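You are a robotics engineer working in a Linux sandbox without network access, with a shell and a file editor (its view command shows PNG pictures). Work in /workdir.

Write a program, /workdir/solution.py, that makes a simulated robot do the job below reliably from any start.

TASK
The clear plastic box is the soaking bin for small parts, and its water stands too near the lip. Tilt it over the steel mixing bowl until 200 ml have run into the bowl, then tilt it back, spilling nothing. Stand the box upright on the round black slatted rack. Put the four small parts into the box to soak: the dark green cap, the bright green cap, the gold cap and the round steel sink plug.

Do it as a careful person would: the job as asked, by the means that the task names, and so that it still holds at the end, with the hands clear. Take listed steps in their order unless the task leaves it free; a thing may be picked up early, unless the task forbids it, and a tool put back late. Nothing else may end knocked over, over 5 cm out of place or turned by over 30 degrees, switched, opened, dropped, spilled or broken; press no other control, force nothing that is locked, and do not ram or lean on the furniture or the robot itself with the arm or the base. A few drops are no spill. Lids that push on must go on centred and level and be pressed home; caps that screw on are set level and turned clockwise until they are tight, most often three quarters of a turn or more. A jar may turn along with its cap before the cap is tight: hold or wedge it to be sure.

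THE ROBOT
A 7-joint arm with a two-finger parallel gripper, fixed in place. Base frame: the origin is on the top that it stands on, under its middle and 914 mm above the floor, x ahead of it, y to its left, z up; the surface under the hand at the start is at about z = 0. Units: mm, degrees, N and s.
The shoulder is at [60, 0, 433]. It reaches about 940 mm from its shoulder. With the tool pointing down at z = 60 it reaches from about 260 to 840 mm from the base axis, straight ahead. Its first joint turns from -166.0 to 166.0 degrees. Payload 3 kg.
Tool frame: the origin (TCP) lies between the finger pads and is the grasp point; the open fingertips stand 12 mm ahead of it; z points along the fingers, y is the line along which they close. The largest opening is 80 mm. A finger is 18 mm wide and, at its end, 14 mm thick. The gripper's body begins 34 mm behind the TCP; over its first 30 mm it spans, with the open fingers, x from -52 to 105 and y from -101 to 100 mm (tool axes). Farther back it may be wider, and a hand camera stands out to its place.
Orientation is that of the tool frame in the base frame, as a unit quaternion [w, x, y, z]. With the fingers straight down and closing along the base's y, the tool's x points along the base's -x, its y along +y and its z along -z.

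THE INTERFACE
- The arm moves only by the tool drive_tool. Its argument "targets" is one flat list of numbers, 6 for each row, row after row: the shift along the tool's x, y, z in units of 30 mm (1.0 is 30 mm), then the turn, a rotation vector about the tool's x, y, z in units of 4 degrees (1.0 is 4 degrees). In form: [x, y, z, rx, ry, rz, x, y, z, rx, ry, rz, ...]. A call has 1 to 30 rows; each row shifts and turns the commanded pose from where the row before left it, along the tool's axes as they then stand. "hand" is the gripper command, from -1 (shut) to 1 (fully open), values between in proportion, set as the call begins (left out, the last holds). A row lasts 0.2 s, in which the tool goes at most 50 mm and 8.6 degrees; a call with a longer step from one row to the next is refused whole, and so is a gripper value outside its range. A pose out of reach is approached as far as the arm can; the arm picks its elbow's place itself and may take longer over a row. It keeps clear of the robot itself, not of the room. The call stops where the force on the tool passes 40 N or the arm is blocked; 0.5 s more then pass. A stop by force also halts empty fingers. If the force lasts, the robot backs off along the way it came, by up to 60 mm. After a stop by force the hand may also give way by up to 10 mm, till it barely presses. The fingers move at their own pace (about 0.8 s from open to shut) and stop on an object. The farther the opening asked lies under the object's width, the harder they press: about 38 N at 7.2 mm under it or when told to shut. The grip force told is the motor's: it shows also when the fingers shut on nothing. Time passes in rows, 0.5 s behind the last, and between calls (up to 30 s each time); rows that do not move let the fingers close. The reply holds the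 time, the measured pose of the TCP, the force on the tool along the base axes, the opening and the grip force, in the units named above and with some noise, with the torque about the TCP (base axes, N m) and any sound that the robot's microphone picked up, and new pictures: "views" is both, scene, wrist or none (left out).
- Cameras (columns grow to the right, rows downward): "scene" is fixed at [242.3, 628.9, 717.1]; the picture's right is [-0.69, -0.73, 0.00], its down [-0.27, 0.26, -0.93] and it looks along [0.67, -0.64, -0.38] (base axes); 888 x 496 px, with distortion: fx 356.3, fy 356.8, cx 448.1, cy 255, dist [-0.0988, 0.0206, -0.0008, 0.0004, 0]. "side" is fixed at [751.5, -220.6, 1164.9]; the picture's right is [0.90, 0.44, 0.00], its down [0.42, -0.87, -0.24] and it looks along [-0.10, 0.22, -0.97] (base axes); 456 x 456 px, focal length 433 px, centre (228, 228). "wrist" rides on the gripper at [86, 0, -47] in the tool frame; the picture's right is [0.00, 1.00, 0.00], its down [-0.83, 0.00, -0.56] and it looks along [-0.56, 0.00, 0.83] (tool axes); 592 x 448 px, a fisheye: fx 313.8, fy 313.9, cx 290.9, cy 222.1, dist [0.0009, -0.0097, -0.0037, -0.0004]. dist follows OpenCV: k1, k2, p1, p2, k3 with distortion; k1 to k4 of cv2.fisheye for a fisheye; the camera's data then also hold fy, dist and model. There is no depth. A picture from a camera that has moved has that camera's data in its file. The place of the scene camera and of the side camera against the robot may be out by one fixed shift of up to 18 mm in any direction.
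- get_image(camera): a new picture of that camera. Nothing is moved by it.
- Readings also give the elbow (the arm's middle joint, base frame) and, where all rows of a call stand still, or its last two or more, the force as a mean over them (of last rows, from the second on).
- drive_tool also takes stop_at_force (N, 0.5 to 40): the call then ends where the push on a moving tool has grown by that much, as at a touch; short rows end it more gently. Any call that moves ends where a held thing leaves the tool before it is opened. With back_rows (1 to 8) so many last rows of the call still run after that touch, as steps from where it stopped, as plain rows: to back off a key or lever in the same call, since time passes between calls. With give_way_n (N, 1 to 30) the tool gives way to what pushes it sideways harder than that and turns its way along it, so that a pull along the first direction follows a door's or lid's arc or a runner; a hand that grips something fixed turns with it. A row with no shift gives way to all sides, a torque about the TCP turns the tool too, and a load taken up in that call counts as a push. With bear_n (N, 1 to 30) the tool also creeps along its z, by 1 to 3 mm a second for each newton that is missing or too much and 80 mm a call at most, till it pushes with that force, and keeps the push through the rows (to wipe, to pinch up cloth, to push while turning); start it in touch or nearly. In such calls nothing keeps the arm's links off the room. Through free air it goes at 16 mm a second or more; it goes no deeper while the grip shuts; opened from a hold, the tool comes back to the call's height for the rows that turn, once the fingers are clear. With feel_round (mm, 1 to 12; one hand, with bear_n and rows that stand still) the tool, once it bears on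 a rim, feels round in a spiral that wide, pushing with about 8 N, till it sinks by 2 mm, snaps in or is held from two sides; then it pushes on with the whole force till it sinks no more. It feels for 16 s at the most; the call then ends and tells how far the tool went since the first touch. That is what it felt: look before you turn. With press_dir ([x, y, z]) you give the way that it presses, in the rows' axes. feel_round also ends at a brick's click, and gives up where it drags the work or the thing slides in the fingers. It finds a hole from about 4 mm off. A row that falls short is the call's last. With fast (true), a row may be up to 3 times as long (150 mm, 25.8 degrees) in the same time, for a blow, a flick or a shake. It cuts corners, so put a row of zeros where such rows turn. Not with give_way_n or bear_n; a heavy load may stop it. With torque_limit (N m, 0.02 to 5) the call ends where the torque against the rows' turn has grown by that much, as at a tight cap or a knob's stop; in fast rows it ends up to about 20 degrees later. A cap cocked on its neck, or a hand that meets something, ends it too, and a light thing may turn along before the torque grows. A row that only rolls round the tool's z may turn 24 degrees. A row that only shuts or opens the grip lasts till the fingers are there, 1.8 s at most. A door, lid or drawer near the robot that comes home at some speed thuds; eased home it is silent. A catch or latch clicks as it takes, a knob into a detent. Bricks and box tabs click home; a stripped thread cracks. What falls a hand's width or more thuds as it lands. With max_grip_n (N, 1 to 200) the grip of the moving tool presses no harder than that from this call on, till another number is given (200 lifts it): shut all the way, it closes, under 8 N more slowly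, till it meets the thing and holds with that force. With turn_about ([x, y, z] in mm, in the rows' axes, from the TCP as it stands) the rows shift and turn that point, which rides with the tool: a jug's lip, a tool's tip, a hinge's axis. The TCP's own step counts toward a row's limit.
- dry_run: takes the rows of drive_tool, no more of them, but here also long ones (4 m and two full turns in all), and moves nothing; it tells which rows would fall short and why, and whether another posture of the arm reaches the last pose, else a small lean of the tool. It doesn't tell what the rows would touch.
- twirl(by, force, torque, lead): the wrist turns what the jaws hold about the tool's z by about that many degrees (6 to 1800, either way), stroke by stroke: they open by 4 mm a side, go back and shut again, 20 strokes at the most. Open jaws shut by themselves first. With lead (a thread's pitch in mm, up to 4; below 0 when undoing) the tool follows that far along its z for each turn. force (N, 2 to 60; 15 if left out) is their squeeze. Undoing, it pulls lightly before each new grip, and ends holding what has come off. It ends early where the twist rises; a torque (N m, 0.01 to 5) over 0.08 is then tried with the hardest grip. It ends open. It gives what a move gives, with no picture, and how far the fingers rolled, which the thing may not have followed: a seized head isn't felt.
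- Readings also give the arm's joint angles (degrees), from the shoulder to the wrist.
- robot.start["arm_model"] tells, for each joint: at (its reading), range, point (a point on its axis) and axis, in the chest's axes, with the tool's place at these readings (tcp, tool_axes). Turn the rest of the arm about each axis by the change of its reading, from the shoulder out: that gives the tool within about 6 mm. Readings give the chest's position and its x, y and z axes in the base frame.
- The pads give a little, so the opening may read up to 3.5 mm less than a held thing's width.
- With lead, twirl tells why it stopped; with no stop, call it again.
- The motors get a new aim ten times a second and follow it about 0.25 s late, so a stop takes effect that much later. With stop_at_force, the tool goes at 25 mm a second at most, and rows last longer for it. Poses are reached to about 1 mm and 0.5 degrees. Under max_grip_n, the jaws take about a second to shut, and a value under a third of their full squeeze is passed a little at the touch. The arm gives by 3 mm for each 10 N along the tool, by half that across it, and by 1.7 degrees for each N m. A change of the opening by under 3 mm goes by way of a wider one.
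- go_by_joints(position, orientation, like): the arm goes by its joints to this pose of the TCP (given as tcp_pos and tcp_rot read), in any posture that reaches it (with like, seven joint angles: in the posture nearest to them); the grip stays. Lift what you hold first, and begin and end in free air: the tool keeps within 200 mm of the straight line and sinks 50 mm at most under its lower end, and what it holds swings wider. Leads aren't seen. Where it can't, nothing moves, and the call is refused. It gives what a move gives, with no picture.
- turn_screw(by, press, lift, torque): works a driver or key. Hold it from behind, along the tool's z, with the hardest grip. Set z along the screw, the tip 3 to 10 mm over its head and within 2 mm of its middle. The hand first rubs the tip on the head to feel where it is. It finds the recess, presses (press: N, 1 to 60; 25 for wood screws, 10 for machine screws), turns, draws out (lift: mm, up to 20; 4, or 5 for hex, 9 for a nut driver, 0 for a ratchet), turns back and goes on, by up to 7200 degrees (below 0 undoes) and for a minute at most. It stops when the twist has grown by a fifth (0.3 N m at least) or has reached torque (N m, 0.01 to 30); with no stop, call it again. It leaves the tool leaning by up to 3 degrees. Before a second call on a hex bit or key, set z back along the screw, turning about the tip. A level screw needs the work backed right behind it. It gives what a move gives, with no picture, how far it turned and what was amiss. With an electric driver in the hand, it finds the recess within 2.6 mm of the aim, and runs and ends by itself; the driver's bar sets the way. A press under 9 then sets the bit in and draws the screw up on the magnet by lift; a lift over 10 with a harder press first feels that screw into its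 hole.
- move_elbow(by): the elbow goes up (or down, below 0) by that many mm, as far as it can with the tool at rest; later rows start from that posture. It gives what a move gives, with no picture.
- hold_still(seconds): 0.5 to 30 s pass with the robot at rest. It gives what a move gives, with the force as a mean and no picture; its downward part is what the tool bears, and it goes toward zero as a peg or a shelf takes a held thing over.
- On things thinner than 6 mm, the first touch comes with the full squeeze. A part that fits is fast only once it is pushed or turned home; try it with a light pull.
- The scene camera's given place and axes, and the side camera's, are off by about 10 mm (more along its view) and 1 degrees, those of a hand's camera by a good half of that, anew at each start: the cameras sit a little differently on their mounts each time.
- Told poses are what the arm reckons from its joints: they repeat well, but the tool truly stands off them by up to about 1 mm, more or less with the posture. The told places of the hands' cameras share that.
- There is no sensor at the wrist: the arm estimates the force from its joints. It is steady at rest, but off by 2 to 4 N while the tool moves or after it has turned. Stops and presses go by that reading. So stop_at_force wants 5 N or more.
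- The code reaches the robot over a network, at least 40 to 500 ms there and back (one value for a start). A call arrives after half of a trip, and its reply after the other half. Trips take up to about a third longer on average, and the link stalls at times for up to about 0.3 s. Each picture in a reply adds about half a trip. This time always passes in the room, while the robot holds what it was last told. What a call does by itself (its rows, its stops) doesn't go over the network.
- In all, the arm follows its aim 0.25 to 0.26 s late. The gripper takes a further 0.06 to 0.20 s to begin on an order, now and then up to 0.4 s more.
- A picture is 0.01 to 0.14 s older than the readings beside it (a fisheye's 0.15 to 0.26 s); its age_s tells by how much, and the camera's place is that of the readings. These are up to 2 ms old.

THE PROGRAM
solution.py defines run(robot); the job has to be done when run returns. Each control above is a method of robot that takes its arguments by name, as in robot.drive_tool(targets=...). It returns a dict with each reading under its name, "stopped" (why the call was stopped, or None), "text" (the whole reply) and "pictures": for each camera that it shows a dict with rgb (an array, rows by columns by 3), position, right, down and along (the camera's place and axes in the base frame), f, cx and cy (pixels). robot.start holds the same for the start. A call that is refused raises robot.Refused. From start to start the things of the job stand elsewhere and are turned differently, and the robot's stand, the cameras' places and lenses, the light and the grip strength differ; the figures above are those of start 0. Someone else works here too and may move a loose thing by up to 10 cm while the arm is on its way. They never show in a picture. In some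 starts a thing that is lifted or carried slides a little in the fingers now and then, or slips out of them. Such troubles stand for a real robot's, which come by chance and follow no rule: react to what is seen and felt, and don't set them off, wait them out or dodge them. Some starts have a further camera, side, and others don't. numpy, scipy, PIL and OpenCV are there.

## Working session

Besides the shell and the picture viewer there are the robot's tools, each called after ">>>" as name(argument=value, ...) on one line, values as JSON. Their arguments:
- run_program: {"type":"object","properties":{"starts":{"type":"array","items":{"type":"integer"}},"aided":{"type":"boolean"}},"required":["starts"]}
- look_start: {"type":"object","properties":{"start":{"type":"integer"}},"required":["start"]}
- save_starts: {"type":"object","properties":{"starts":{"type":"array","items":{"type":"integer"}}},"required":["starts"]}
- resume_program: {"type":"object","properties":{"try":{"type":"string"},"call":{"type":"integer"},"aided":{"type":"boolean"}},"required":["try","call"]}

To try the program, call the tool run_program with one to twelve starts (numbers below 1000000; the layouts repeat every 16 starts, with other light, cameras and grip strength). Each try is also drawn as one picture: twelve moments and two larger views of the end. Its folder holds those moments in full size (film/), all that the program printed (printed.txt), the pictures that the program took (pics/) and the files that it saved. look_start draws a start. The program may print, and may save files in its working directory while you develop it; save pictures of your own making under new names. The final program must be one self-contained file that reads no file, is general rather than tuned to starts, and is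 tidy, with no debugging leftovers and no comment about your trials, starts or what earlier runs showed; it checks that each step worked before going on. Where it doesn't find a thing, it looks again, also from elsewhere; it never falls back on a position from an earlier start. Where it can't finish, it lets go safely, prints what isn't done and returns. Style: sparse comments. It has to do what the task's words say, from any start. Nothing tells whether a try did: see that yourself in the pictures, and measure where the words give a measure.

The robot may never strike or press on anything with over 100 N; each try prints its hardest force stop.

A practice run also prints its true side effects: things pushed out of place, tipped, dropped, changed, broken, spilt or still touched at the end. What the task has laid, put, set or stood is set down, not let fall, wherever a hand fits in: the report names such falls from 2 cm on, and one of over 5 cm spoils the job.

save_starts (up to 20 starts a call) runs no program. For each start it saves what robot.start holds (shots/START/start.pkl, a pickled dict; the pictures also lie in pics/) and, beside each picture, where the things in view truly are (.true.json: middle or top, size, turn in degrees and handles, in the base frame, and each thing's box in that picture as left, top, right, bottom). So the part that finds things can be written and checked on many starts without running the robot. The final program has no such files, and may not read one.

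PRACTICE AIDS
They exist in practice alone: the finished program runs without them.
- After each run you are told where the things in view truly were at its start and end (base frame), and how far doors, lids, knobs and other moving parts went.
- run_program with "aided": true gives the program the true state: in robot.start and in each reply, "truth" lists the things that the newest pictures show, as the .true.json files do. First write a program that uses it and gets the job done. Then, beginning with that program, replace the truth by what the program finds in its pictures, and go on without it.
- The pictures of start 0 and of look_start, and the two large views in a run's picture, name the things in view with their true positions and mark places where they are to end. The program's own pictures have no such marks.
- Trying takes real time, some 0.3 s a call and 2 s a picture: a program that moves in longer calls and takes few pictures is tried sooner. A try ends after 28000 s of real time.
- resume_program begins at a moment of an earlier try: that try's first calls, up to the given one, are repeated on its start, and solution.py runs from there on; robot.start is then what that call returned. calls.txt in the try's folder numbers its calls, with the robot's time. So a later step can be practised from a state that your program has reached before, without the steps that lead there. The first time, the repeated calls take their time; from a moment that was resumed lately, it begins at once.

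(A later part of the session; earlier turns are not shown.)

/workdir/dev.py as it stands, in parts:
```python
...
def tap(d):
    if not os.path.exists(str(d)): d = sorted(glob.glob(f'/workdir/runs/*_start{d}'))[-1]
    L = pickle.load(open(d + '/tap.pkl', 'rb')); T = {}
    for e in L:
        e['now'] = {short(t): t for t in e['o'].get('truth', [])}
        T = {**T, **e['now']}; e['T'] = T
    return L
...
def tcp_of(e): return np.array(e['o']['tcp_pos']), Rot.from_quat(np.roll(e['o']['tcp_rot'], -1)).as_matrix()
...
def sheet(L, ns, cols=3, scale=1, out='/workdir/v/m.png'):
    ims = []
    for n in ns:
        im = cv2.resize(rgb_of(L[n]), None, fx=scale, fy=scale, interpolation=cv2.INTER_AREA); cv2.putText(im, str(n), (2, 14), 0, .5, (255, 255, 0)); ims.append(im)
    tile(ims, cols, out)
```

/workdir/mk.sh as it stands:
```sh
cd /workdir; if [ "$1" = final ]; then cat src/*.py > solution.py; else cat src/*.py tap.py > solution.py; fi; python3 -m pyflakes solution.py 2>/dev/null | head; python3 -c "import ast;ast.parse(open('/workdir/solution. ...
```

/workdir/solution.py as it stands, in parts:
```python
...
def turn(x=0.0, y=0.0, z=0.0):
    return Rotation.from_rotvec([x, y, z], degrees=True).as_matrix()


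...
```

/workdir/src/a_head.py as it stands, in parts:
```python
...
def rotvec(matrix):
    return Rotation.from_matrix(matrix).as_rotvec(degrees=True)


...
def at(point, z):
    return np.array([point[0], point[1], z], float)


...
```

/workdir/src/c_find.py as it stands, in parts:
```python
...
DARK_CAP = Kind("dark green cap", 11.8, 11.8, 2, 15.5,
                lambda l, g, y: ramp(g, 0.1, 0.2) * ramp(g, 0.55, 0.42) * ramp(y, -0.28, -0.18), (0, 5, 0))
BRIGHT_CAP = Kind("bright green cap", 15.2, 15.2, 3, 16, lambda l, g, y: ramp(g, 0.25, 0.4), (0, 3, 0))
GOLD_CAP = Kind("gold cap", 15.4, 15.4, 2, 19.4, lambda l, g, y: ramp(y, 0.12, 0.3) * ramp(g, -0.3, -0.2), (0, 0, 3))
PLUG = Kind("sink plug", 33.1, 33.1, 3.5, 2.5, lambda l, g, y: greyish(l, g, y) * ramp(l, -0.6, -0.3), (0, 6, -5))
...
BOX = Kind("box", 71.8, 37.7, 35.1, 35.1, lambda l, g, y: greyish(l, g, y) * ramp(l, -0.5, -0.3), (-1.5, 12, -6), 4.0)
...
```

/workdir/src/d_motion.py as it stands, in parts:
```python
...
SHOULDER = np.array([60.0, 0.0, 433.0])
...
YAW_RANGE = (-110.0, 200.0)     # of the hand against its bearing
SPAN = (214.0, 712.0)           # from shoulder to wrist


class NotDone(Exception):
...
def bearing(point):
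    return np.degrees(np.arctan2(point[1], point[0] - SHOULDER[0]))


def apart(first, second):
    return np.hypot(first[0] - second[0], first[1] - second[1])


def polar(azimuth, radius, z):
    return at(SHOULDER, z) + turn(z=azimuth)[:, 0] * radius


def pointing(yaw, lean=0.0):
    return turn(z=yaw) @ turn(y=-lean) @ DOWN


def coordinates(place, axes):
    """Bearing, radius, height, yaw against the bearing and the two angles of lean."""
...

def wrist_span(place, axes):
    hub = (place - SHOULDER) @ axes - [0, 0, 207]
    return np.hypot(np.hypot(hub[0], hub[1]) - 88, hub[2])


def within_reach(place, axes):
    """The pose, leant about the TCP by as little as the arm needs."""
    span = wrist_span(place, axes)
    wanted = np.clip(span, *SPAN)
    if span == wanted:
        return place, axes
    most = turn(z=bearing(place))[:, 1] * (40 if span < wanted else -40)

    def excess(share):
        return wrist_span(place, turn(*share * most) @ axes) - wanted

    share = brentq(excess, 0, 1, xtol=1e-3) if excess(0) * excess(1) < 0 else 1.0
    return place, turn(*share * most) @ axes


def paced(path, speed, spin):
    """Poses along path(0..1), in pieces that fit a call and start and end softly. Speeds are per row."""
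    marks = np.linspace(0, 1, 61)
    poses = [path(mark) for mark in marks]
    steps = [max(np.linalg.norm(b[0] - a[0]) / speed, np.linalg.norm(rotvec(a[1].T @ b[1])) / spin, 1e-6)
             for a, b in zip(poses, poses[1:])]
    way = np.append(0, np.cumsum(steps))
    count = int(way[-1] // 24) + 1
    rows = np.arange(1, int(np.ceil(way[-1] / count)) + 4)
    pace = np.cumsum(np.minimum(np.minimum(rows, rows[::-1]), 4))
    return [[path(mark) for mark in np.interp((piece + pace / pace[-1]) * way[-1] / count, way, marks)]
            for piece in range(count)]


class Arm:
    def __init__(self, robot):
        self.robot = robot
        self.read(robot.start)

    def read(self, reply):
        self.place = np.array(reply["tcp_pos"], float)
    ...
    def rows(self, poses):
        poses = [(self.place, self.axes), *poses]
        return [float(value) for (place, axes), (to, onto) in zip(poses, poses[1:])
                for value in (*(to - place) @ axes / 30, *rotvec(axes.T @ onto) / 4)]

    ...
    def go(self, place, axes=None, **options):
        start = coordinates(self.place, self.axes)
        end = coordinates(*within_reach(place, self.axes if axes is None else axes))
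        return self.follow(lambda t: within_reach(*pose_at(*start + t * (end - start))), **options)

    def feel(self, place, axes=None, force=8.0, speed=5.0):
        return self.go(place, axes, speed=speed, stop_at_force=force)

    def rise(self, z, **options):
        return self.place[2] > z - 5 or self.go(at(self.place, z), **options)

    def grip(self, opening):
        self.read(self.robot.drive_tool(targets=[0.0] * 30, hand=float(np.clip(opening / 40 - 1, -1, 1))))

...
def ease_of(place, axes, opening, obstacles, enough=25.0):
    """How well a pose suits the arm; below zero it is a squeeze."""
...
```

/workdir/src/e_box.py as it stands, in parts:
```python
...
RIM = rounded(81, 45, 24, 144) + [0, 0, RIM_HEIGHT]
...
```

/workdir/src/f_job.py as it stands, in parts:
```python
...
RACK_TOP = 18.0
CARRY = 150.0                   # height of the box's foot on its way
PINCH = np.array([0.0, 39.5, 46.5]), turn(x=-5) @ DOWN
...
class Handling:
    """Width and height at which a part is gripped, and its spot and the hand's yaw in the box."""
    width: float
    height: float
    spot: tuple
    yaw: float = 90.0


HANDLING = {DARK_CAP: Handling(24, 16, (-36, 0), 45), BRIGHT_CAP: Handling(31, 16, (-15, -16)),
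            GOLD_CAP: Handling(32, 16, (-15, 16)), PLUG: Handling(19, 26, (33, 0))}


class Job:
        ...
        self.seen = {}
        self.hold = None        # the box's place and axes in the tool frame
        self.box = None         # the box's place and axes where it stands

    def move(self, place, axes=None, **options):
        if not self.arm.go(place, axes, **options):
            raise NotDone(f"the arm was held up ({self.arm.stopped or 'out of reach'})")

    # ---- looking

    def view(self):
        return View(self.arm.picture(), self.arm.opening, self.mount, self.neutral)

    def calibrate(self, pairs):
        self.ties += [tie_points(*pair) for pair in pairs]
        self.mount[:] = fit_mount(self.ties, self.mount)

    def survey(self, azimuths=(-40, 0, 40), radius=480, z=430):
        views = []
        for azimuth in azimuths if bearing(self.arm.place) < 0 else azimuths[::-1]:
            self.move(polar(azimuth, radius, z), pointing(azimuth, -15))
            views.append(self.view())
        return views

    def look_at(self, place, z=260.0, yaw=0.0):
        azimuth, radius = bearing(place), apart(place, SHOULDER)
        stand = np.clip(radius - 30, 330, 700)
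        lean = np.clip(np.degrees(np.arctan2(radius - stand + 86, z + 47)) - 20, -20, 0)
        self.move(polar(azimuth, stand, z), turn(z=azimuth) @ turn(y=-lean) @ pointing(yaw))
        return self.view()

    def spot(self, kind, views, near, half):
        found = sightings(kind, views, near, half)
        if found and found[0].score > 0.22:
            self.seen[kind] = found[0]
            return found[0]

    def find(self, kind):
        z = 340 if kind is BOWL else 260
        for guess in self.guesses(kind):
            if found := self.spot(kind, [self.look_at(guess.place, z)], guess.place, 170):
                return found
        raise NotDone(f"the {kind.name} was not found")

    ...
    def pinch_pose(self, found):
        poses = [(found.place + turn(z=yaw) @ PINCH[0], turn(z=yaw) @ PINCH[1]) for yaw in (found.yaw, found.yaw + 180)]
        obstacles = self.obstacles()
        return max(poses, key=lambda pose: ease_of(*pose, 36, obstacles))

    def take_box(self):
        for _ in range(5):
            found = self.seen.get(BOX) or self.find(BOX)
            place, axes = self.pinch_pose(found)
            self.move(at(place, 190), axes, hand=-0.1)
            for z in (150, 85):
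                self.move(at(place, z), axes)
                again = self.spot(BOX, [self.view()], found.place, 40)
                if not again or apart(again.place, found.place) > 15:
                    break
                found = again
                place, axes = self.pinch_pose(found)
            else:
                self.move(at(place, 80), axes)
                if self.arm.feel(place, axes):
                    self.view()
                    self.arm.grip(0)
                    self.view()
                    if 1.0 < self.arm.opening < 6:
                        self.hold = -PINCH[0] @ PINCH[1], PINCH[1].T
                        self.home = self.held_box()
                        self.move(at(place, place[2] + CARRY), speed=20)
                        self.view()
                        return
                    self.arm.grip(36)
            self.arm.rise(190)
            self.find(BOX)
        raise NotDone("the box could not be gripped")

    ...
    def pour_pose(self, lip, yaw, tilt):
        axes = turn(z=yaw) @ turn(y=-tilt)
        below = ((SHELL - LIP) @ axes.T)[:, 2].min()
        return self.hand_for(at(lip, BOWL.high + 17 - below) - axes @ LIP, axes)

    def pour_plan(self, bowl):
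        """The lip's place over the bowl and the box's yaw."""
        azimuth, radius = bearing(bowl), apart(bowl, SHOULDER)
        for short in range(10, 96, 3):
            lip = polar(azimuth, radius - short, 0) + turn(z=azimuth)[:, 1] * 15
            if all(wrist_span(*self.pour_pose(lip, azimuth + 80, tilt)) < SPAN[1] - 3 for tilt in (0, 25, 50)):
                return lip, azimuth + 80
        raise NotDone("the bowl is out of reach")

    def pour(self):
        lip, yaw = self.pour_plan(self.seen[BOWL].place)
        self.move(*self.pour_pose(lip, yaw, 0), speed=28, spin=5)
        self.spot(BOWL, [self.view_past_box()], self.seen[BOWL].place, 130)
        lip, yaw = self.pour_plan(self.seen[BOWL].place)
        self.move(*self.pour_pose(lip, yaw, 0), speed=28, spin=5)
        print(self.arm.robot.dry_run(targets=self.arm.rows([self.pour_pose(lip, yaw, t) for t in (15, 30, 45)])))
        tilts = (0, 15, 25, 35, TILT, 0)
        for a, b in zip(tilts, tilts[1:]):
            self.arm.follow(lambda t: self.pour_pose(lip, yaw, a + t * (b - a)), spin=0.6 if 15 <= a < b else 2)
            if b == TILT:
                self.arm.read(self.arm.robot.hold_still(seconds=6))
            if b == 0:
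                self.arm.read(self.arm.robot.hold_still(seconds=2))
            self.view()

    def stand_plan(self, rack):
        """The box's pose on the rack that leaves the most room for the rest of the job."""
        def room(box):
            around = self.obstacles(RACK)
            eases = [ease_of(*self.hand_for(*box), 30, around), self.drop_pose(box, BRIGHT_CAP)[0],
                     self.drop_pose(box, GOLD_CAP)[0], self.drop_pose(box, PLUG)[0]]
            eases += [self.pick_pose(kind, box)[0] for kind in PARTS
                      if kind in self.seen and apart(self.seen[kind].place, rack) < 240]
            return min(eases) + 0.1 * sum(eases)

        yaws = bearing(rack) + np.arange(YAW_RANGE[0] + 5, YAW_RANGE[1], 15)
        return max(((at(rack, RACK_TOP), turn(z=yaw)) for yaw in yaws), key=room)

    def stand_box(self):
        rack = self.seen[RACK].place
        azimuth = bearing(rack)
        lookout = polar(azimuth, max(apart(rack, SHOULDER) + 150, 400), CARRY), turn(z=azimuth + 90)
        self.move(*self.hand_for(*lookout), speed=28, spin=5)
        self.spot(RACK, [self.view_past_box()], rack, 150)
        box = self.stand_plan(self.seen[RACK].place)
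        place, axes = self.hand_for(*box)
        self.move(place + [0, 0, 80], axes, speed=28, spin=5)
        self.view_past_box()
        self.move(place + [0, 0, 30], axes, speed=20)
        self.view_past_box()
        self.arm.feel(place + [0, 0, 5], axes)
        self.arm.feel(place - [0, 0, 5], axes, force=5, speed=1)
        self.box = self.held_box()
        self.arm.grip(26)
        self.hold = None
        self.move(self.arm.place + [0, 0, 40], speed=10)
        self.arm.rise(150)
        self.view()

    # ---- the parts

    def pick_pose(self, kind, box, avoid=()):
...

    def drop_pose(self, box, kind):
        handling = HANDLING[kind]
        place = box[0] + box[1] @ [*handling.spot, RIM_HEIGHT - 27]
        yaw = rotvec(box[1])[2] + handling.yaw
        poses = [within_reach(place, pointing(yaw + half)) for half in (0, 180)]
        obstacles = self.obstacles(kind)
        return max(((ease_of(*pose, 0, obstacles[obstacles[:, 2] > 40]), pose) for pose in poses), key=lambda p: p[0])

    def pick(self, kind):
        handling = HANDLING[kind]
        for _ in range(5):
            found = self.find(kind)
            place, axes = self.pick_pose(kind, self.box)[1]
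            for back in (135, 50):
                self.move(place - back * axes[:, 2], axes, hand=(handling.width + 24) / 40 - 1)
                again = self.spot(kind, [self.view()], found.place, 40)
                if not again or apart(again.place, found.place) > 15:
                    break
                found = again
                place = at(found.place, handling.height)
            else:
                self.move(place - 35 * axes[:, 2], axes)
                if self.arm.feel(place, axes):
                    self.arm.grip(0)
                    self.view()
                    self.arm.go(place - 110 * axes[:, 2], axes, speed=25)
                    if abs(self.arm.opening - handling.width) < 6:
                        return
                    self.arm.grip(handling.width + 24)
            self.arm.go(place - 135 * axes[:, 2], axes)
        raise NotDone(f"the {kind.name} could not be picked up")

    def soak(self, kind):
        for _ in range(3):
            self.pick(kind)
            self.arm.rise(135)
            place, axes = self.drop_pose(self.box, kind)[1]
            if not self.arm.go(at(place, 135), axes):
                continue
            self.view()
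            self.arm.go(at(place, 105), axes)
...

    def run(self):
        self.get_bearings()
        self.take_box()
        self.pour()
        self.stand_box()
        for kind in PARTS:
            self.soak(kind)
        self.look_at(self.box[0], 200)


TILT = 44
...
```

View /workdir/runs/008_start116/film.png

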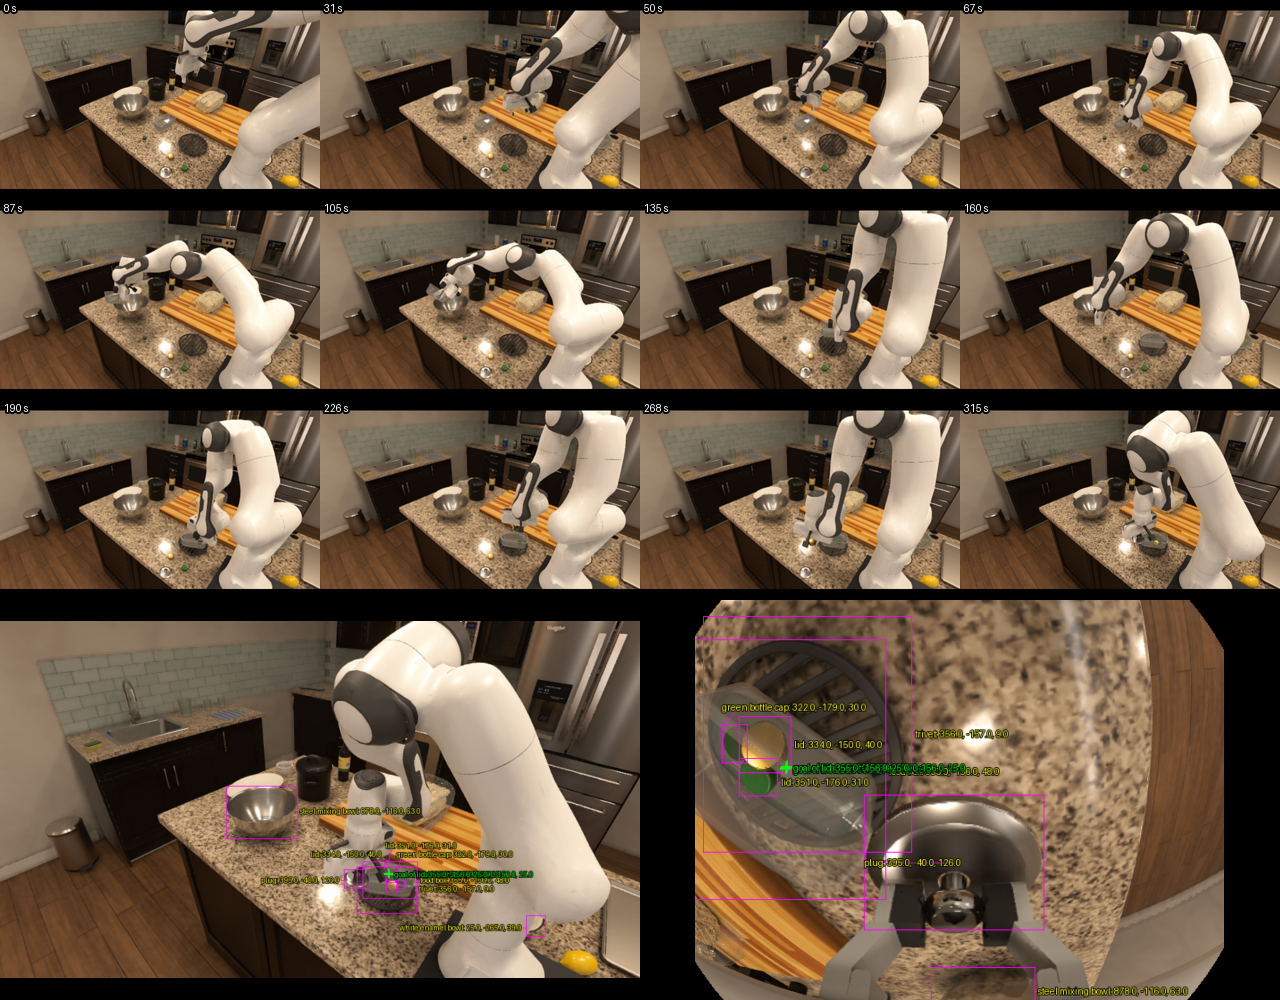

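```bash
cd /workdir && python3 -c "
from dev import *
L=tap(116)
for e in L:
    o=e['o']
    if 'joint angles' in o and 'wrist' not in o and e['n']>42: print(e['n'],e['tag'][-22:],coordinates(*tcp_of(e)).round(),np.round(o['joint angles']),round(wrist_span(*tcp_of(e))), e['now'].get('box',{}).get('centre'))
print(L[134]['o']['text']);print(L[52]['o']['stopped'])
for n in (95,97,100,114,117,119,122): print(n,[(k,t['centre'],t['tilt'],t['foot_top_z']) for k,t in L[n]['now'].items() if k in('bright','gold','dark')])
sheet(L,[21,24,30,44,46,48,56,70,73,100,117,122],4,.75)
"
```

```text
43 pour [ -1. 798. 186.  73.  -1.  -5.] [ -5.  63.   8.  57. -10.  56. -68.] 694 [898.0, -16.0, 170.0]
45 stand_box/move/go [-28. 446. 197.  90.   0.  -5.] [-36.  10.   7. 151.  -4.  15. -88.] 343 [492.0, -220.0, 181.0]
47 stand_box/move/go [-24. 300. 144.  57.  -3.  -4.] [  1.  10. -28. 173. -20.  -7. -39.] 216 [364.0, -150.0, 128.0]
49 stand_box/move/go [-24. 302.  95.  57.  -3.  -4.] [ -5.  26. -21. 168. -20. -18. -36.] 242 [365.0, -151.0, 79.0]
51 stand_box/feel/go [-24. 301.  69.  56.  -3.  -4.] [ -6.  33. -19. 165. -20. -22. -35.] 257 [364.0, -150.0, 53.0]
52 stand_box/feel/go [-24. 301.  65.  56.  -3.  -4.] [ -6.  34. -19. 165. -20. -23. -35.] 260 [364.0, -150.0, 49.0]
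53 stand_box/grip [-24. 301.  65.  56.  -3.  -4.] [ -6.  34. -19. 165. -20. -23. -35.] 260 [364.0, -150.0, 48.0]
54 stand_box/move/go [-24. 300. 105.  56.  -3.  -4.] [ -4.  23. -22. 169. -21. -16. -36.] 236 [364.0, -150.0, 48.0]
55 stand_box/rise/go [-24. 300. 150.  56.  -3.  -4.] [  3.   9. -30. 173. -19.  -5. -40.] 214 [364.0, -150.0, 48.0]
57 k/find/look_at/move/go [  0. 532. 260.   0.  -0.   0.] [  4.  12.  -4. 131.   1.  37.  -1.] 446 [364.0, -150.0, 48.0]
59 soak/pick/move/go [ -0. 563. 152.  30.   0.   0.] [ -2.  30.   2. 123.  -1.  27. -29.] 481 [364.0, -150.0, 48.0]
61 soak/pick/move/go [ -0. 560.  65.  30.  -0.  -0.] [ -1.  42.   1. 120.  -2.  18. -28.] 498 [364.0, -150.0, 48.0]
63 soak/pick/move/go [  0. 559.  51.  30.   0.   0.] [ -2.  44.   1. 118.  -2.  17. -29.] 503 [364.0, -150.0, 48.0]
64 soak/pick/feel/go [ -0. 560.  17.  30.  -0.  -0.] [ -1.  50.   1. 116.  -2.  14. -28.] 516 [364.0, -150.0, 48.0]
65 soak/pick/grip [ -0. 560.  16.  30.  -0.  -0.] [ -1.  50.   1. 116.  -2.  14. -28.] 516 [364.0, -150.0, 48.0]
67 soak/pick/go [ -0. 559. 126.  30.  -0.  -0.] [ -0.  33.   0. 123.  -1.  23. -30.] 481 [364.0, -150.0, 48.0]
68 soak/rise/go [ -0. 559. 135.  30.  -0.  -0.] [ -0.  32.   0. 124.  -1.  24. -30.] 479 [364.0, -150.0, 48.0]
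69 soak/go [-33. 317. 136. 110.   0.   0.] [-41.  12.   2. 167. -19.   2. -96.] 247 [364.0, -150.0, 48.0]
71 soak/go [-33. 318. 104. 111.  -0.  -0.] [-32.  20.  -6. 165. -21.  -6. -94.] 259 [364.0, -150.0, 48.0]
72 soak/feel/go [-34. 318.  51. 111.  -0.  -0.] [-28.  34.  -9. 160. -19. -15. -94.] 288 [358.0, -151.0, 48.0]
74 soak/grip [-34. 318.  51. 111.  -0.  -0.] [-28.  34.  -9. 160. -19. -15. -94.] 288 [355.0, -156.0, 48.0]
76 soak/go [-34. 317. 100. 111.  -0.  -0.] [-32.  22.  -7. 165. -22.  -7. -94.] 262 [355.0, -156.0, 48.0]
77 soak/rise/go [-34. 317. 150. 111.  -0.  -0.] [-47.   8.   8. 168. -19.   4. -97.] 241 [355.0, -156.0, 48.0]
79 k/find/look_at/move/go [  4. 331. 260.  -0.   0.  20.] [-32. -10.  37. 154.   8.  54.  -6.] 324 [355.0, -156.0, 48.0]
81 soak/pick/move/go [  4. 241. 152.  30.  -0.  14.] [-30.   1.  34. 174.  -3.  20. -28.] 214 [355.0, -156.0, 48.0]
83 soak/pick/move/go [  5. 240.  66.  30.  -0.  -0.] [ -26.   31.   12.  154. -130.    8.   79.] 221 [355.0, -156.0, 48.0]
85 soak/pick/move/go [  5. 240.  51.  30.   0.   0.] [ -28.   35.   13.  153. -132.   10.   81.] 231 [355.0, -156.0, 48.0]
86 soak/pick/feel/go [  5. 239.  16.  30.   0.   0.] [ -31.   43.   15.  149. -136.   15.   83.] 259 [355.0, -156.0, 48.0]
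87 soak/pick/grip [  5. 239.  16.  30.   0.   0.] [ -31.   43.   15.  149. -136.   15.   83.] 259 [355.0, -156.0, 48.0]
89 soak/pick/go [  4. 239. 126.  30.   0.  12.] [-34.  11.  27. 172. -35.  12.  -7.] 213 [355.0, -156.0, 48.0]
90 soak/rise/go [  4. 240. 135.  30.   0.  13.] [-39.   8.  35. 173. -25.  15. -13.] 214 [355.0, -156.0, 48.0]
91 soak/go [-31. 341. 134. -27.  -0.   0.] [-37.  14.   3. 164. -14.   3.  37.] 270 [355.0, -156.0, 48.0]
93 soak/go [-31. 341. 106. -27.   0.  -0.] [-34.  21.  -2. 162. -15.  -3.  38.] 280 [355.0, -156.0, 48.0]
94 soak/feel/go [-31. 341.  51. -27.   0.  -0.] [-30.  34.  -4. 157. -13. -11.  38.] 308 [355.0, -156.0, 48.0]
96 soak/grip [-31. 341.  51. -27.   0.  -0.] [-30.  34.  -4. 157. -13. -11.  38.] 308 [355.0, -156.0, 48.0]
98 soak/go [-31. 341. 100. -27.   0.  -0.] [-33.  22.  -2. 161. -14.  -4.  37.] 282 [355.0, -156.0, 48.0]
99 soak/rise/go [-31. 342. 150. -27.   0.  -0.] [-44.  10.   9. 165. -14.   6.  37.] 264 [355.0, -156.0, 48.0]
101 k/find/look_at/move/go [  1. 330. 260.   0.   0.   3.] [-22. -19.  28. 166.  16.  35. -11.] 255 [355.0, -156.0, 48.0]
103 soak/pick/move/go [  2. 342. 151. -75.   0.   0.] [-28.  11.  22. 163. -30.   8.  97.] 265 [355.0, -156.0, 48.0]
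105 soak/pick/move/go [  1. 341.  66. -75.  -0.  -0.] [  4.  31. -11. 156. -39.  -9. 107.] 299 [355.0, -156.0, 48.0]
107 soak/pick/move/go [  2. 341.  51. -75.  -0.  -0.] [  6.  35. -12. 155. -38. -11. 107.] 308 [355.0, -156.0, 48.0]
108 soak/pick/feel/go [  2. 341.  16. -75.   0.  -0.] [  6.  42.  -8. 152. -22. -15.  94.] 329 [355.0, -156.0, 48.0]
109 soak/pick/grip [  2. 341.  16. -75.   0.  -0.] [  6.  42.  -8. 152. -22. -15.  94.] 329 [355.0, -156.0, 48.0]
111 soak/pick/go [  2. 341. 126. -75.   0.  -0.] [ -6.  16.   2. 163. -22.   2.  92.] 272 [355.0, -156.0, 48.0]
112 soak/rise/go [  2. 341. 134. -75.   0.  -0.] [ -9.  14.   5. 164. -21.   3.  91.] 268 [355.0, -156.0, 48.0]
113 soak/go [-29. 314. 136. -29.   0.   0.] [-41.  12.   3. 167. -33.   2.  53.] 244 [355.0, -156.0, 48.0]
115 soak/go [-29. 312. 105. -29.   0.   0.] [-28.  20.  -9. 164. -36.  -5.  57.] 255 [355.0, -156.0, 48.0]
116 soak/feel/go [-29. 312.  55. -29.  -0.   0.] [-21.  34. -14. 160. -32. -15.  57.] 283 [355.0, -156.0, 48.0]
118 soak/grip [-29. 313.  55. -29.  -0.   0.] [-21.  34. -14. 160. -32. -15.  57.] 283 [355.0, -156.0, 48.0]
120 soak/go [-29. 313. 100. -29.  -0.   0.] [-27.  22. -10. 164. -35.  -6.  56.] 258 [355.0, -156.0, 48.0]
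121 soak/rise/go [-29. 312. 149. -29.   0.   0.] [-49.   8.  13. 169. -26.   4.  48.] 237 [355.0, -156.0, 48.0]
123 k/find/look_at/move/go [ 19. 329. 260.  -0.  -0.   6.] [-20. -21.  44. 164.  22.  40. -16.] 267 [355.0, -156.0, 48.0]
125 soak/pick/move/go [ 19. 317. 161.  30.   0.   0.] [-22.   6.  33. 168. -27.   7. -11.] 238 [355.0, -156.0, 48.0]
127 soak/pick/move/go [ 18. 318.  76.  30.   0.   0.] [ 18.  31. -14. 151. -89.  -7.  46.] 275 [355.0, -156.0, 48.0]
129 soak/pick/move/go [ 19. 318.  61.  30.  -0.  -0.] [   9.   34.   -5.  146. -106.   -3.   62.] 282 [355.0, -156.0, 48.0]
130 soak/pick/feel/go [ 19. 318.  26.  30.   0.  -0.] [  -0.   41.    4.  140. -116.    3.   70.] 305 [355.0, -156.0, 48.0]
131 soak/pick/grip [ 19. 318.  26.  30.  -0.  -0.] [  -0.   41.    4.  140. -116.    3.   70.] 305 [355.0, -156.0, 48.0]
133 soak/pick/go [ 18. 318. 136.  30.  -0.   0.] [  54.   32.  -47.  145. -118.  -26.   83.] 248 [355.0, -156.0, 48.0]
134 soak/go [ -8. 339. 133. -11.  -0.  -0.] [  35.   39.  -54.  142. -109.  -33.  119.] 267 [355.0, -156.0, 48.0]
135 k/find/look_at/move/go [ -7. 337. 138. -10.   0.  -0.] [  36.   38.  -54.  143. -110.  -32.  118.] 263 [355.0, -156.0, 48.0]
time: 313.9
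tcp_pos: [395.7, -47.3, 133.3]
tcp_rot: [0.002, 0.162, 0.987, 0.0]
wrist_force: [-0.5, -2.2, 0.4]
ft_torque: [0.33, -0.07, 0.14]
grip_width: 20.0
gripper_force: 23.3
joint angles: [34.6, 38.9, -54.1, 142.5, -109.4, -32.6, 119.0]
elbow: [292.2, 78.9, 649.1]
out of reach, approached as far as the arm can: row 12 (row 12: joint 6, 7 at its end (1 is at the shoulder); short by 6.0 mm and 3.0 degrees)
joints allow a turn about the tool's z of: [0.0, -360.0]
chest position: [-0.2, 0.1, 433.1]
chest axes: [[1.0, -0.0001, 0.0], [0.0001, 1.0, 0.0], [0.0, 0.0, 1.0]]
stopped in row 8: the force on the tool changed by as much as was asked; the commanded pose now lies on the row's line, as far along as the tool got
95 [('dark', [322.0, -178.0, 30.0], 0, [22.0, 38.0]), ('gold', [400.0, 10.0, 10.0], 0, [0.0, 20.0]), ('bright', [353.0, -178.0, 45.0], 0, [36.0, 54.0])]
97 [('dark', [322.0, -177.0, 30.0], 0, [22.0, 38.0]), ('gold', [400.0, 10.0, 10.0], 0, [0.0, 20.0]), ('bright', [350.0, -176.0, 31.0], 0, [22.0, 40.0])]
100 [('dark', [322.0, -177.0, 30.0], 0, [22.0, 38.0]), ('gold', [400.0, 10.0, 10.0], 0, [0.0, 20.0]), ('bright', [350.0, -176.0, 31.0], 0, [22.0, 40.0])]
114 [('dark', [322.0, -177.0, 30.0], 0, [22.0, 38.0]), ('gold', [336.0, -150.0, 130.0], 0, [120.0, 140.0]), ('bright', [350.0, -176.0, 31.0], 0, [22.0, 40.0])]
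117 [('dark', [322.0, -177.0, 30.0], 0, [22.0, 38.0]), ('gold', [334.0, -150.0, 50.0], 4, [38.0, 61.0]), ('bright', [351.0, -176.0, 31.0], 0, [22.0, 40.0])]
119 [('dark', [322.0, -179.0, 30.0], 0, [22.0, 38.0]), ('gold', [334.0, -150.0, 40.0], 37, [20.0, 60.0]), ('bright', [351.0, -176.0, 31.0], 0, [22.0, 40.0])]
122 [('dark', [322.0, -179.0, 30.0], 0, [22.0, 38.0]), ('gold', [334.0, -150.0, 40.0], 37, [20.0, 60.0]), ('bright', [351.0, -176.0, 31.0], 0, [22.0, 40.0])]
```

View /workdir/v/m.png

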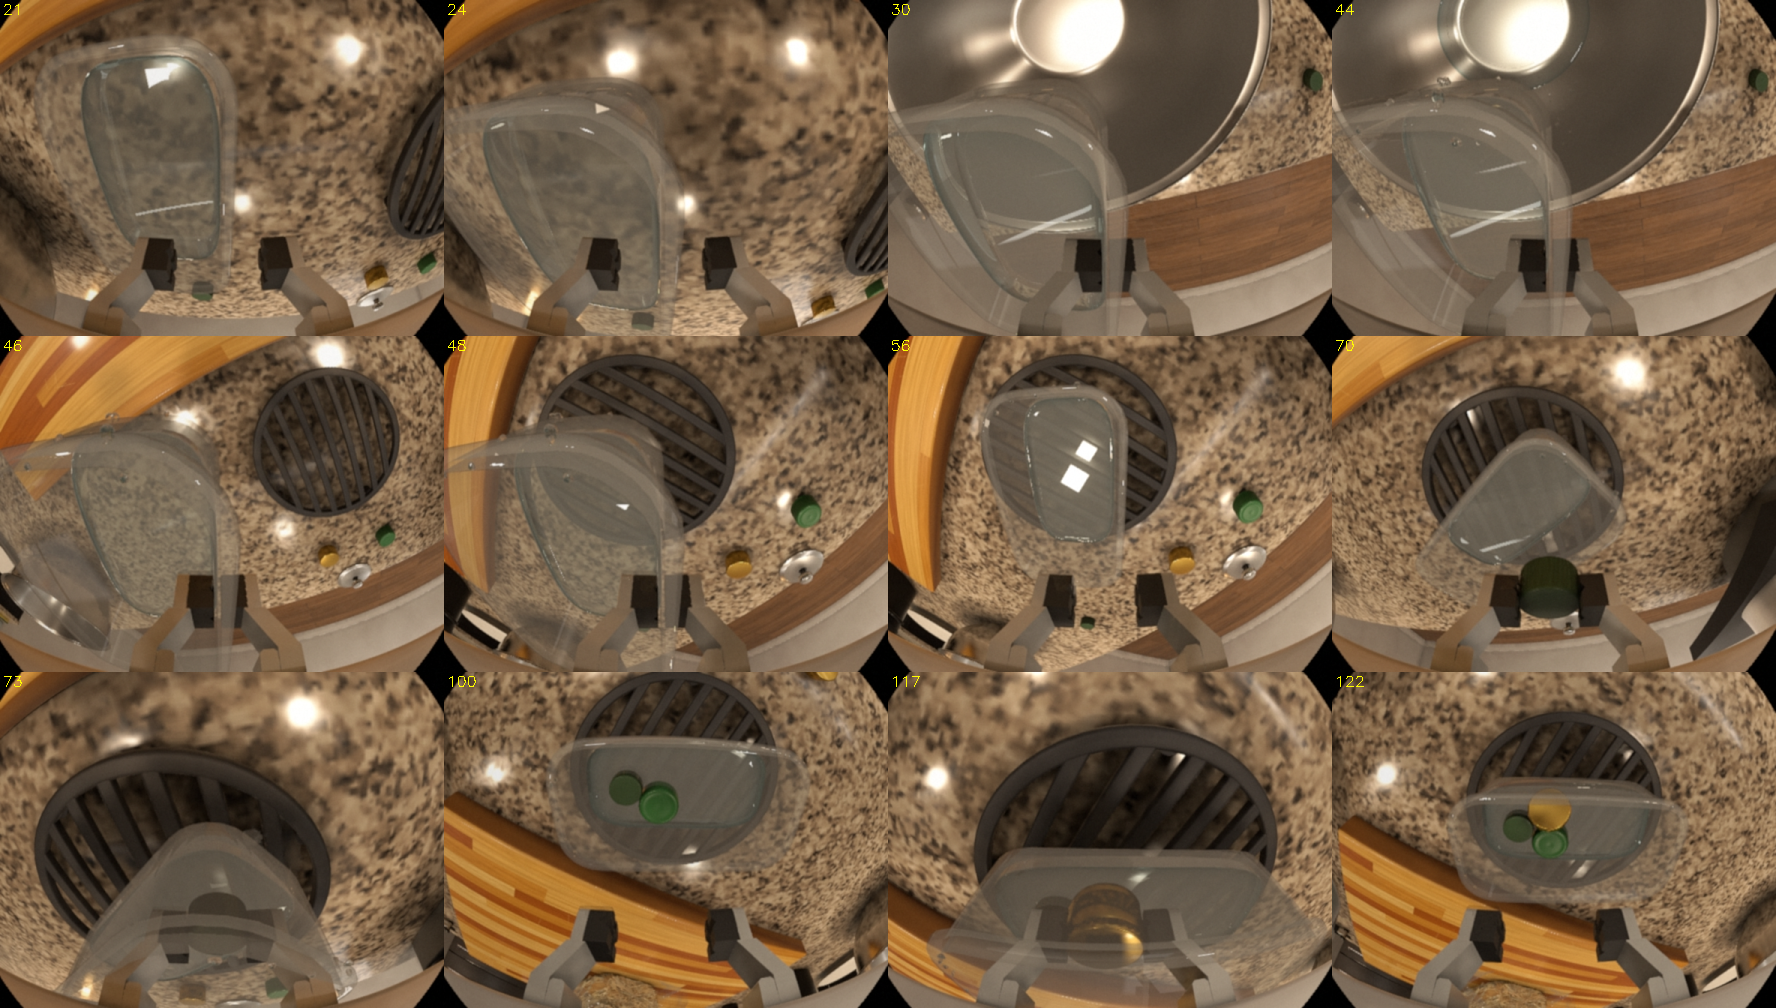

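```bash
cd /workdir && python3 - <<'EOF'
s=open('src/d_motion.py').read()
a=s.index('def wrist_span'); b=s.index('def paced')
s=s[:a]+'''def wrist_span(place, axes):
    hub = (place - SHOULDER) @ axes - [0, 0, 207]
    return np.hypot(np.hypot(hub[0], hub[1]) - 88, hub[2])


def posture(place, axes):
    """Rough joint angles with the elbow on top."""
    outward = turn(z=bearing(place))[:, 0]
    lean = np.arctan2(-axes[:, 2] @ outward, -axes[2, 2])
    ahead = apart(place, SHOULDER) + 207 * np.sin(lean) - 88 * np.cos(lean)
    above = place[2] - SHOULDER[2] + 207 * np.cos(lean) + 88 * np.sin(lean)
    upper, fore, span = 326.6, 392.8, np.clip(np.hypot(ahead, above), 70, 719)
    shoulder = np.degrees(np.arctan2(ahead, above) - np.arccos((upper**2 + span**2 - fore**2) / (2 * upper * span))) - 14.6
    elbow = 206.8 - np.degrees(np.arccos((upper**2 + fore**2 - span**2) / (2 * upper * fore)))
    wrist = 180 - shoulder - elbow + np.degrees(lean)
    return np.array([bearing(place), shoulder, 0, elbow, 0, wrist, -coordinates(place, axes)[3]])


def cramp(place, axes):
    """Degrees by which the elbow or the wrist would fold too far."""
    joints = posture(place, axes)
    return max(joints[3] - FOLDED[0], FOLDED[1] - joints[5])


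def stretch(place, axes):
    return wrist_span(place, axes) - SPAN


def within_reach(place, axes):
    """The pose, leant about the TCP by as little as the arm needs."""
    for excess, lean in ((cramp, 40), (stretch, -40)):
        if excess(place, axes) > 0:
            most = turn(z=bearing(place))[:, 1] * lean
            if excess(place, turn(*most) @ axes) < 0:
                most *= brentq(lambda share: excess(place, turn(*share * most) @ axes), 0, 1, xtol=1e-3)
            return place, turn(*most) @ axes
    return place, axes


'''+s[b:]
s=s.replace('''SPAN = (214.0, 712.0)           # from shoulder to wrist
''','''SPAN = 712.0                    # from shoulder to wrist
FOLDED = (172.0, -29.0)         # elbow and wrist
''').replace('''    def feel(self''','''    def swing(self, place, axes):
        """Goes through free air by the joints, which puts the elbow back on top."""
        place, axes = within_reach(place, axes)
        try:
            self.read(self.robot.go_by_joints(position=place.tolist(), like=posture(place, axes).tolist(),
                                              orientation=np.roll(Rotation.from_matrix(axes).as_quat(), 1).tolist()))
        except self.robot.Refused:
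            return self.go(place, axes)
        return not self.stopped

    def feel(self''').replace('''    span = wrist_span(place, axes)
    overdrawn = max(YAW_RANGE[0] - yaw, yaw - YAW_RANGE[1], SPAN[0] - 1 - span, span - SPAN[1] - 1, 0)
''','''    overdrawn = max(YAW_RANGE[0] - yaw, yaw - YAW_RANGE[1], cramp(place, axes), stretch(place, axes), 0)
''')
open('src/d_motion.py','w').write(s)
EOF
sed -i 's/SPAN\[1\] - 3/SPAN - 3/' src/f_job.py
cat > e5.py <<'EOF'

def run(robot):
    global FOLDED
    a = Arm(robot); last = {}
    rd = a.read
    def read(o): last['o'] = o; rd(o)
    a.read = read
    def rep(tag, ok, p):
        o = last['o']; print(tag, ok, o['time'], coordinates(a.place, a.axes).round(), (a.place - p).round(1), np.round(o['joint angles']).astype(int), [l for l in o['text'].split('\n') if 'short' in l or 'reach' in l])
    for FOLDED in ((172, -29), (169, -25)):
        for az, r, z, yaw in ((25, 241, 16, 150), (28, 191, 52, 180), (25, 246, 65, -90), (20, 318, 40, 30)):
            p = polar(az, r, 170); rep('hover', a.swing(p, pointing(az + yaw)), p)
            p = polar(az, r, z + 45); rep(' mid', a.go(p, pointing(az + yaw)), p)
            p = polar(az, r, z); rep(' low', a.feel(p, pointing(az + yaw)), p)
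            p = polar(az, r, 170); rep(' up', a.go(p), p)
    print(last['o']['text'])
EOF
cat src/[a-d]*.py e5.py > solution.py
```

```text
(no output)
```

>>> run_program(starts=[9], aided=true)

```text
start 9: the program ran to its end; ended at 89 s after 32 calls; force stops 0; side effects: none; picture: runs/009_start9/film.png
truly, at the start (base frame, mm): food box middle [573.0, -130.0, 30.0], turned -9.0 degrees; steel mixing bowl middle [947.0, 4.0, 63.0], turned 154.0 degrees; trivet middle [266.0, -29.0, 9.0], turned 178.0 degrees; green bottle cap middle [720.0, 0.0, 8.0], turned -180.0 degrees; plug middle [700.0, 96.0, 14.0], turned -171.0 degrees; lid middle [500.0, 10.0, 10.0], turned -180.0 degrees; lid middle [400.0, 20.0, 9.0], turned -180.0 degrees
truly, at the end (base frame, mm): food box middle [573.0, -130.0, 30.0], turned -9.0 degrees; steel mixing bowl middle [947.0, 4.0, 63.0], turned 154.0 degrees; trivet middle [266.0, -29.0, 9.0], turned 178.0 degrees; green bottle cap middle [720.0, 0.0, 8.0], turned -180.0 degrees; plug middle [700.0, 96.0, 14.0], turned -171.0 degrees; lid middle [500.0, 10.0, 10.0], turned -180.0 degrees; lid middle [400.0, 20.0, 9.0], turned -180.0 degrees
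True 34.1 [ 25. 245. 170. -90.   0.  16.] [-0.9 -0.1  0.2] [ 23  -4   2 172   0  28  90] []
hover True 37.7 [ 20. 318. 170.  30.   0.  -0.] [ 0.1 -0.1 -0.1] [ 20   2  -1 170   0   8 -30] []
 mid True 39.5 [ 20. 318.  85.  30.  -0.   0.] [-0.   0.2 -0.2] [ 20  25   0 164   0  -9 -30] []
 low True 42.5 [ 20. 318.  40.  30.  -0.   0.] [-0.   0.   0.4] [ 20  36   0 159   0 -15 -30] []
 up True 44.6 [ 20. 317. 170.  30.   0.  -0.] [-0.8 -1.3 -0.4] [ 20   2   0 170   0   8 -30] []
hover True 48.2 [ 25. 241. 170. 150.  -0.  22.] [-0.   0.3 -0.2] [  20   -2    6  169    0   35 -150] []
 mid True 50.2 [ 25. 240.  61. 150.  -0.   9.] [-0.5 -0.8  0.4] [  25   29   -1  169   -2   -9 -149] []
 low False 52.9 [ 25. 241.  29. 150.  -0.   5.] [ 0.2 -0.3 13.1] [  26   40   -1  166   -2  -21 -148] []
 up True 55.1 [ 25. 240. 170. 150.   0.  22.] [-1.2 -0.9  0.1] [  19   -2    6  169    1   35 -151] []
hover True 56.6 [ 28. 191. 170. 180.  -0.  35.] [0.1 0.2 0.2] [  21    0    7  169    0   47 -180] []
 mid True 58.3 [ 28. 191.  96. 180.   0.  29.] [ 0.1 -0.1 -0.7] [  26   17    1  169   -1   23 -179] []
 low True 61.6 [ 28. 191.  52. 180.   0.  21.] [0.1 0.3 0.2] [  27   30    0  169   -3    3 -178] []
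 up True 63.5 [ 28. 190. 170. 180.   0.  34.] [-0.6 -0.5  0.1] [  26   -1    2  169    0   46 -180] []
hover True 70.7 [ 25. 246. 170. -90.   0.  21.] [ 0.1 -0.1 -0.3] [ 19  -2   6 169   0  34  90] []
 mid True 72.4 [ 25. 246. 110. -90.  -0.  16.] [0.3 0.1 0.5] [ 25  14   0 169  -1  14  90] []
 low True 75.8 [ 25. 245.  64. -90.  -0.   8.] [-0.6 -0.4 -0.5] [ 25  28   0 169   0  -9  90] []
 up True 77.8 [ 25. 246. 170. -90.   0.  21.] [0.1 0.1 0.1] [ 25  -2   0 169   0  34  90] []
hover True 81.4 [ 20. 318. 170.  30.   0.   2.] [-0.1  0.  -0.4] [ 20   2   0 169   1  10 -31] []
 mid True 83.3 [ 20. 318.  86.  30.  -0.   0.] [ 0.6 -0.4  0.5] [ 21  25  -1 164   1  -9 -30] []
 low True 86.5 [ 20. 317.  41.  30.   0.  -0.] [-0.6 -0.1  0.7] [ 20  36   0 160   0 -16 -30] []
 up True 88.5 [ 20. 318. 170.  30.   0.   1.] [-0.   0.4 -0.3] [ 20   2   0 169   0  10 -30] []
time: 88.5
tcp_pos: [358.8, 109.2, 169.7]
tcp_rot: [-0.011, -0.422, 0.907, 0.001]
wrist_force: [-1.3, 0.1, -1.5]
ft_torque: [-0.1, -0.02, -0.22]
grip_width: 80.0
gripper_force: 0.0
joint angles: [19.7, 2.2, 0.4, 169.0, -0.2, 10.1, -29.7]
elbow: [149.0, 32.0, 746.1]
joints allow a turn about the tool's z of: [150.0, -180.0]
chest position: [0.1, 0.1, 433.1]
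chest axes: [[1.0, 0.0, 0.0], [0.0, 1.0, 0.0], [0.0, 0.0, 1.0]]
```

```bash
cd /workdir && head -16 runs/009_start9/printed.txt
```

```text
hover True 3.8 [ 25. 241. 170. 150.   0.  18.] [-0.2  0.2  0. ] [  32   -4   -7  172   -1   29 -149] []
 mid True 6.0 [ 25. 241.  61. 150.  -0.   0.] [ 0.3 -0.7 -0.1] [  22   34    5  172    6  -25 -155] []
 low False 8.5 [ 25. 241.  30. 150.  -0.   1.] [ 0.6 -0.2 14.1] [  22   42    4  167    6  -28 -155] []
 up True 10.7 [ 25. 241. 170. 150.  -0.  18.] [ 0.2 -0.5  0.1] [  34   -4   -9  172   -2   30 -149] []
hover True 12.2 [ 28. 190. 170. 180.   0.  31.] [-0.6  0.  -0.3] [  36   -3   -8  172   -1   42 -179] []
 mid True 14.0 [ 28. 192.  97. 180.   0.  24.] [ 1.2 -0.4  0.2] [  34   16   -3  172    8   16 -185] []
 low True 17.4 [ 28. 191.  52. 180.  -0.  15.] [-0.1  0.6  0.1] [  28   31    3  172    8   -8 -185] []
 up True 19.6 [ 28. 190. 170. 180.  -0.  31.] [-0.5 -0.8 -0.4] [  39   -3  -11  172   -2   42 -179] []
hover True 26.6 [ 25. 246. 170. -90.  -0.  17.] [-0.4 -0.3 -0.4] [ 23  -3   2 172   0  28  90] []
 mid True 28.4 [ 25. 246. 111. -90.   0.  11.] [-0.1  0.2  0.6] [ 24  14   0 172  -3   5  92] []
 low True 31.9 [ 25. 246.  65. -90.   0.   0.] [ 0.4  0.1 -0.1] [ 25  32  -1 172  -2 -23  91] []
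 up True 34.1 [ 25. 245. 170. -90.   0.  16.] [-0.9 -0.1  0.2] [ 23  -4   2 172   0  28  90] []
hover True 37.7 [ 20. 318. 170.  30.   0.  -0.] [ 0.1 -0.1 -0.1] [ 20   2  -1 170   0   8 -30] []
 mid True 39.5 [ 20. 318.  85.  30.  -0.   0.] [-0.   0.2 -0.2] [ 20  25   0 164   0  -9 -30] []
 low True 42.5 [ 20. 318.  40.  30.  -0.   0.] [-0.   0.   0.4] [ 20  36   0 159   0 -15 -30] []
 up True 44.6 [ 20. 317. 170.  30.   0.  -0.] [-0.8 -1.3 -0.4] [ 20   2   0 170   0   8 -30] []
```

```bash
cd /workdir && python3 - <<'EOF'
s=open('src/f_job.py').read()
s=s.replace('''    """Width and height at which a part is gripped, and its spot and the hand's yaw in the box."""
    width: float
    height: float
    spot: tuple
    yaw: float = 90.0


HANDLING = {DARK_CAP: Handling(24, 16, (-36, 0), 45), BRIGHT_CAP: Handling(31, 16, (-15, -16)),
            GOLD_CAP: Handling(32, 16, (-15, 16)), PLUG: Handling(19, 26, (33, 0))}
''','''    """Where a part is gripped, and where in the box it is lowered, how far it then slides and the hand's yaw."""
    width: float
    height: float
    spot: tuple
    slide: float = 0.0
    yaw: float = 90.0


HANDLING = {DARK_CAP: Handling(24, 18, (-31, 15)), BRIGHT_CAP: Handling(31, 19, (-27, -15)),
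            GOLD_CAP: Handling(32, 20, (2, 15), -14), PLUG: Handling(20, 26, (33, 0))}
''').replace('''CARRY = 150.0 ''','''TRAVEL = 175.0                  # height of the TCP between things
CARRY = 150.0 ''').replace('''    # ---- looking
''','''    def travel(self, place, axes):
        if not (self.arm.rise(TRAVEL) and self.arm.swing(place, axes)):
            raise NotDone(f"the arm was held up ({self.arm.stopped or 'out of reach'})")

    # ---- looking
''').replace("self.move(polar(azimuth, radius, z), pointing(azimuth, -15))","self.travel(polar(azimuth, radius, z), pointing(azimuth, -15))"
).replace("self.move(polar(azimuth, stand, z), turn","self.travel(polar(azimuth, stand, z), turn"
).replace('''            self.move(at(place, 190), axes, hand=-0.1)
            for z in (150, 85):
                self.move(at(place, z), axes)
                again = self.spot(BOX, [self.view()], found.place, 40)
                if not again or apart(again.place, found.place) > 15:
                    break
                found = again
                place, axes = self.pinch_pose(found)
            else:
                self.move(at(place, 80), axes)
''','''            self.travel(at(place, 190), axes)
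            self.move(at(place, 150), axes, hand=-0.1)
            again = self.spot(BOX, [self.view()], found.place, 40)
            if again and apart(again.place, found.place) < 15:
                place, axes = self.pinch_pose(again)
                self.move(at(place, 85), axes)
                self.view()
''').replace('''        print(self.arm.robot.dry_run(targets=self.arm.rows([self.pour_pose(lip, yaw, t) for t in (15, 30, 45)])))
        tilts = (0, 15, 25, 35, TILT, 0)''','''        tilts = (0, 15, 32, TILT, 0)''').replace('''        yaws = bearing(rack) + np.arange(YAW_RANGE[0] + 5, YAW_RANGE[1], 15)
        return max(((at(rack, RACK_TOP), turn(z=yaw)) for yaw in yaws), key=room)
''','''        azimuth, radius = bearing(rack), apart(rack, SHOULDER)
        place = polar(azimuth, np.clip(235, radius, radius + 15), RACK_TOP)
        return max(((place, turn(z=azimuth + yaw)) for yaw in range(-105, 200, 15)), key=room)
''').replace('''        self.arm.rise(150)
        self.view()

    # ---- the parts''','''        self.arm.rise(TRAVEL)
        self.view()

    # ---- the parts''')
a=s.index('    def drop_pose'); b=s.index('    def run(self)')
s=s[:a]+'''    def drop_pose(self, box, kind):
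        """As deep in the box as the gripper's body lets the fingers go."""
        handling = HANDLING[kind]
        rim = box[0] + RIM @ box[1].T + [0, 0, 2]
        obstacles = self.obstacles(kind)
        options = []
        for yaw in rotvec(box[1])[2] + handling.yaw + np.array([0, 180]):
            for z in range(31, 70):
                pose = within_reach(box[0] + box[1] @ [*handling.spot, z], pointing(yaw))
                if ((rim - pose[0]) @ pose[1])[:, 2][np.abs((rim - pose[0]) @ pose[1][:, 0]) < 52].min() > -31:
                    break
            options.append((ease_of(*pose, 0, obstacles[obstacles[:, 2] > 40]), pose))
        return max(options, key=lambda option: option[0])

    def pick(self, kind):
        handling = HANDLING[kind]
        for _ in range(5):
            found = self.find(kind)
            place, axes = self.pick_pose(kind, self.box)[1]
            self.travel(place - 160 * axes[:, 2], axes)
            for back in (130, 50):
                self.move(place - back * axes[:, 2], axes, hand=(handling.width + 24) / 40 - 1)
                again = self.spot(kind, [self.view()], found.place, 40)
                if not again or apart(again.place, found.place) > 15:
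                    break
                found = again
                place = at(found.place, handling.height)
            else:
                self.move(place - 35 * axes[:, 2], axes)
                if self.arm.feel(place, axes):
                    self.arm.grip(0)
                    self.view()
                    self.arm.go(place - 160 * axes[:, 2], axes, speed=25)
                    if abs(self.arm.opening - handling.width) < 6:
                        return
                    self.arm.grip(handling.width + 24)
            self.arm.go(place - 160 * axes[:, 2], axes)
        raise NotDone(f"the {kind.name} could not be picked up")

    def soak(self, kind):
        handling = HANDLING[kind]
        for _ in range(3):
            self.pick(kind)
            place, axes = self.drop_pose(self.box, kind)[1]
            self.arm.swing(at(place, TRAVEL), axes)
            self.view()
            if self.arm.opening < 10:
                continue
            self.arm.go(at(place, 112), axes)
            if self.arm.feel(place, axes, force=6) and handling.slide:
                self.arm.feel(place + handling.slide * self.box[1][:, 0], axes, force=6, speed=3)
            self.view()
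            self.arm.grip(self.arm.opening + 7)
            self.arm.go(at(self.arm.place, 100), speed=12)
            self.arm.rise(TRAVEL)
            self.view()
            del self.seen[kind]
            return

'''+s[b:]
open('src/f_job.py','w').write(s)
EOF
sh mk.sh
```

```text
(no output)
```

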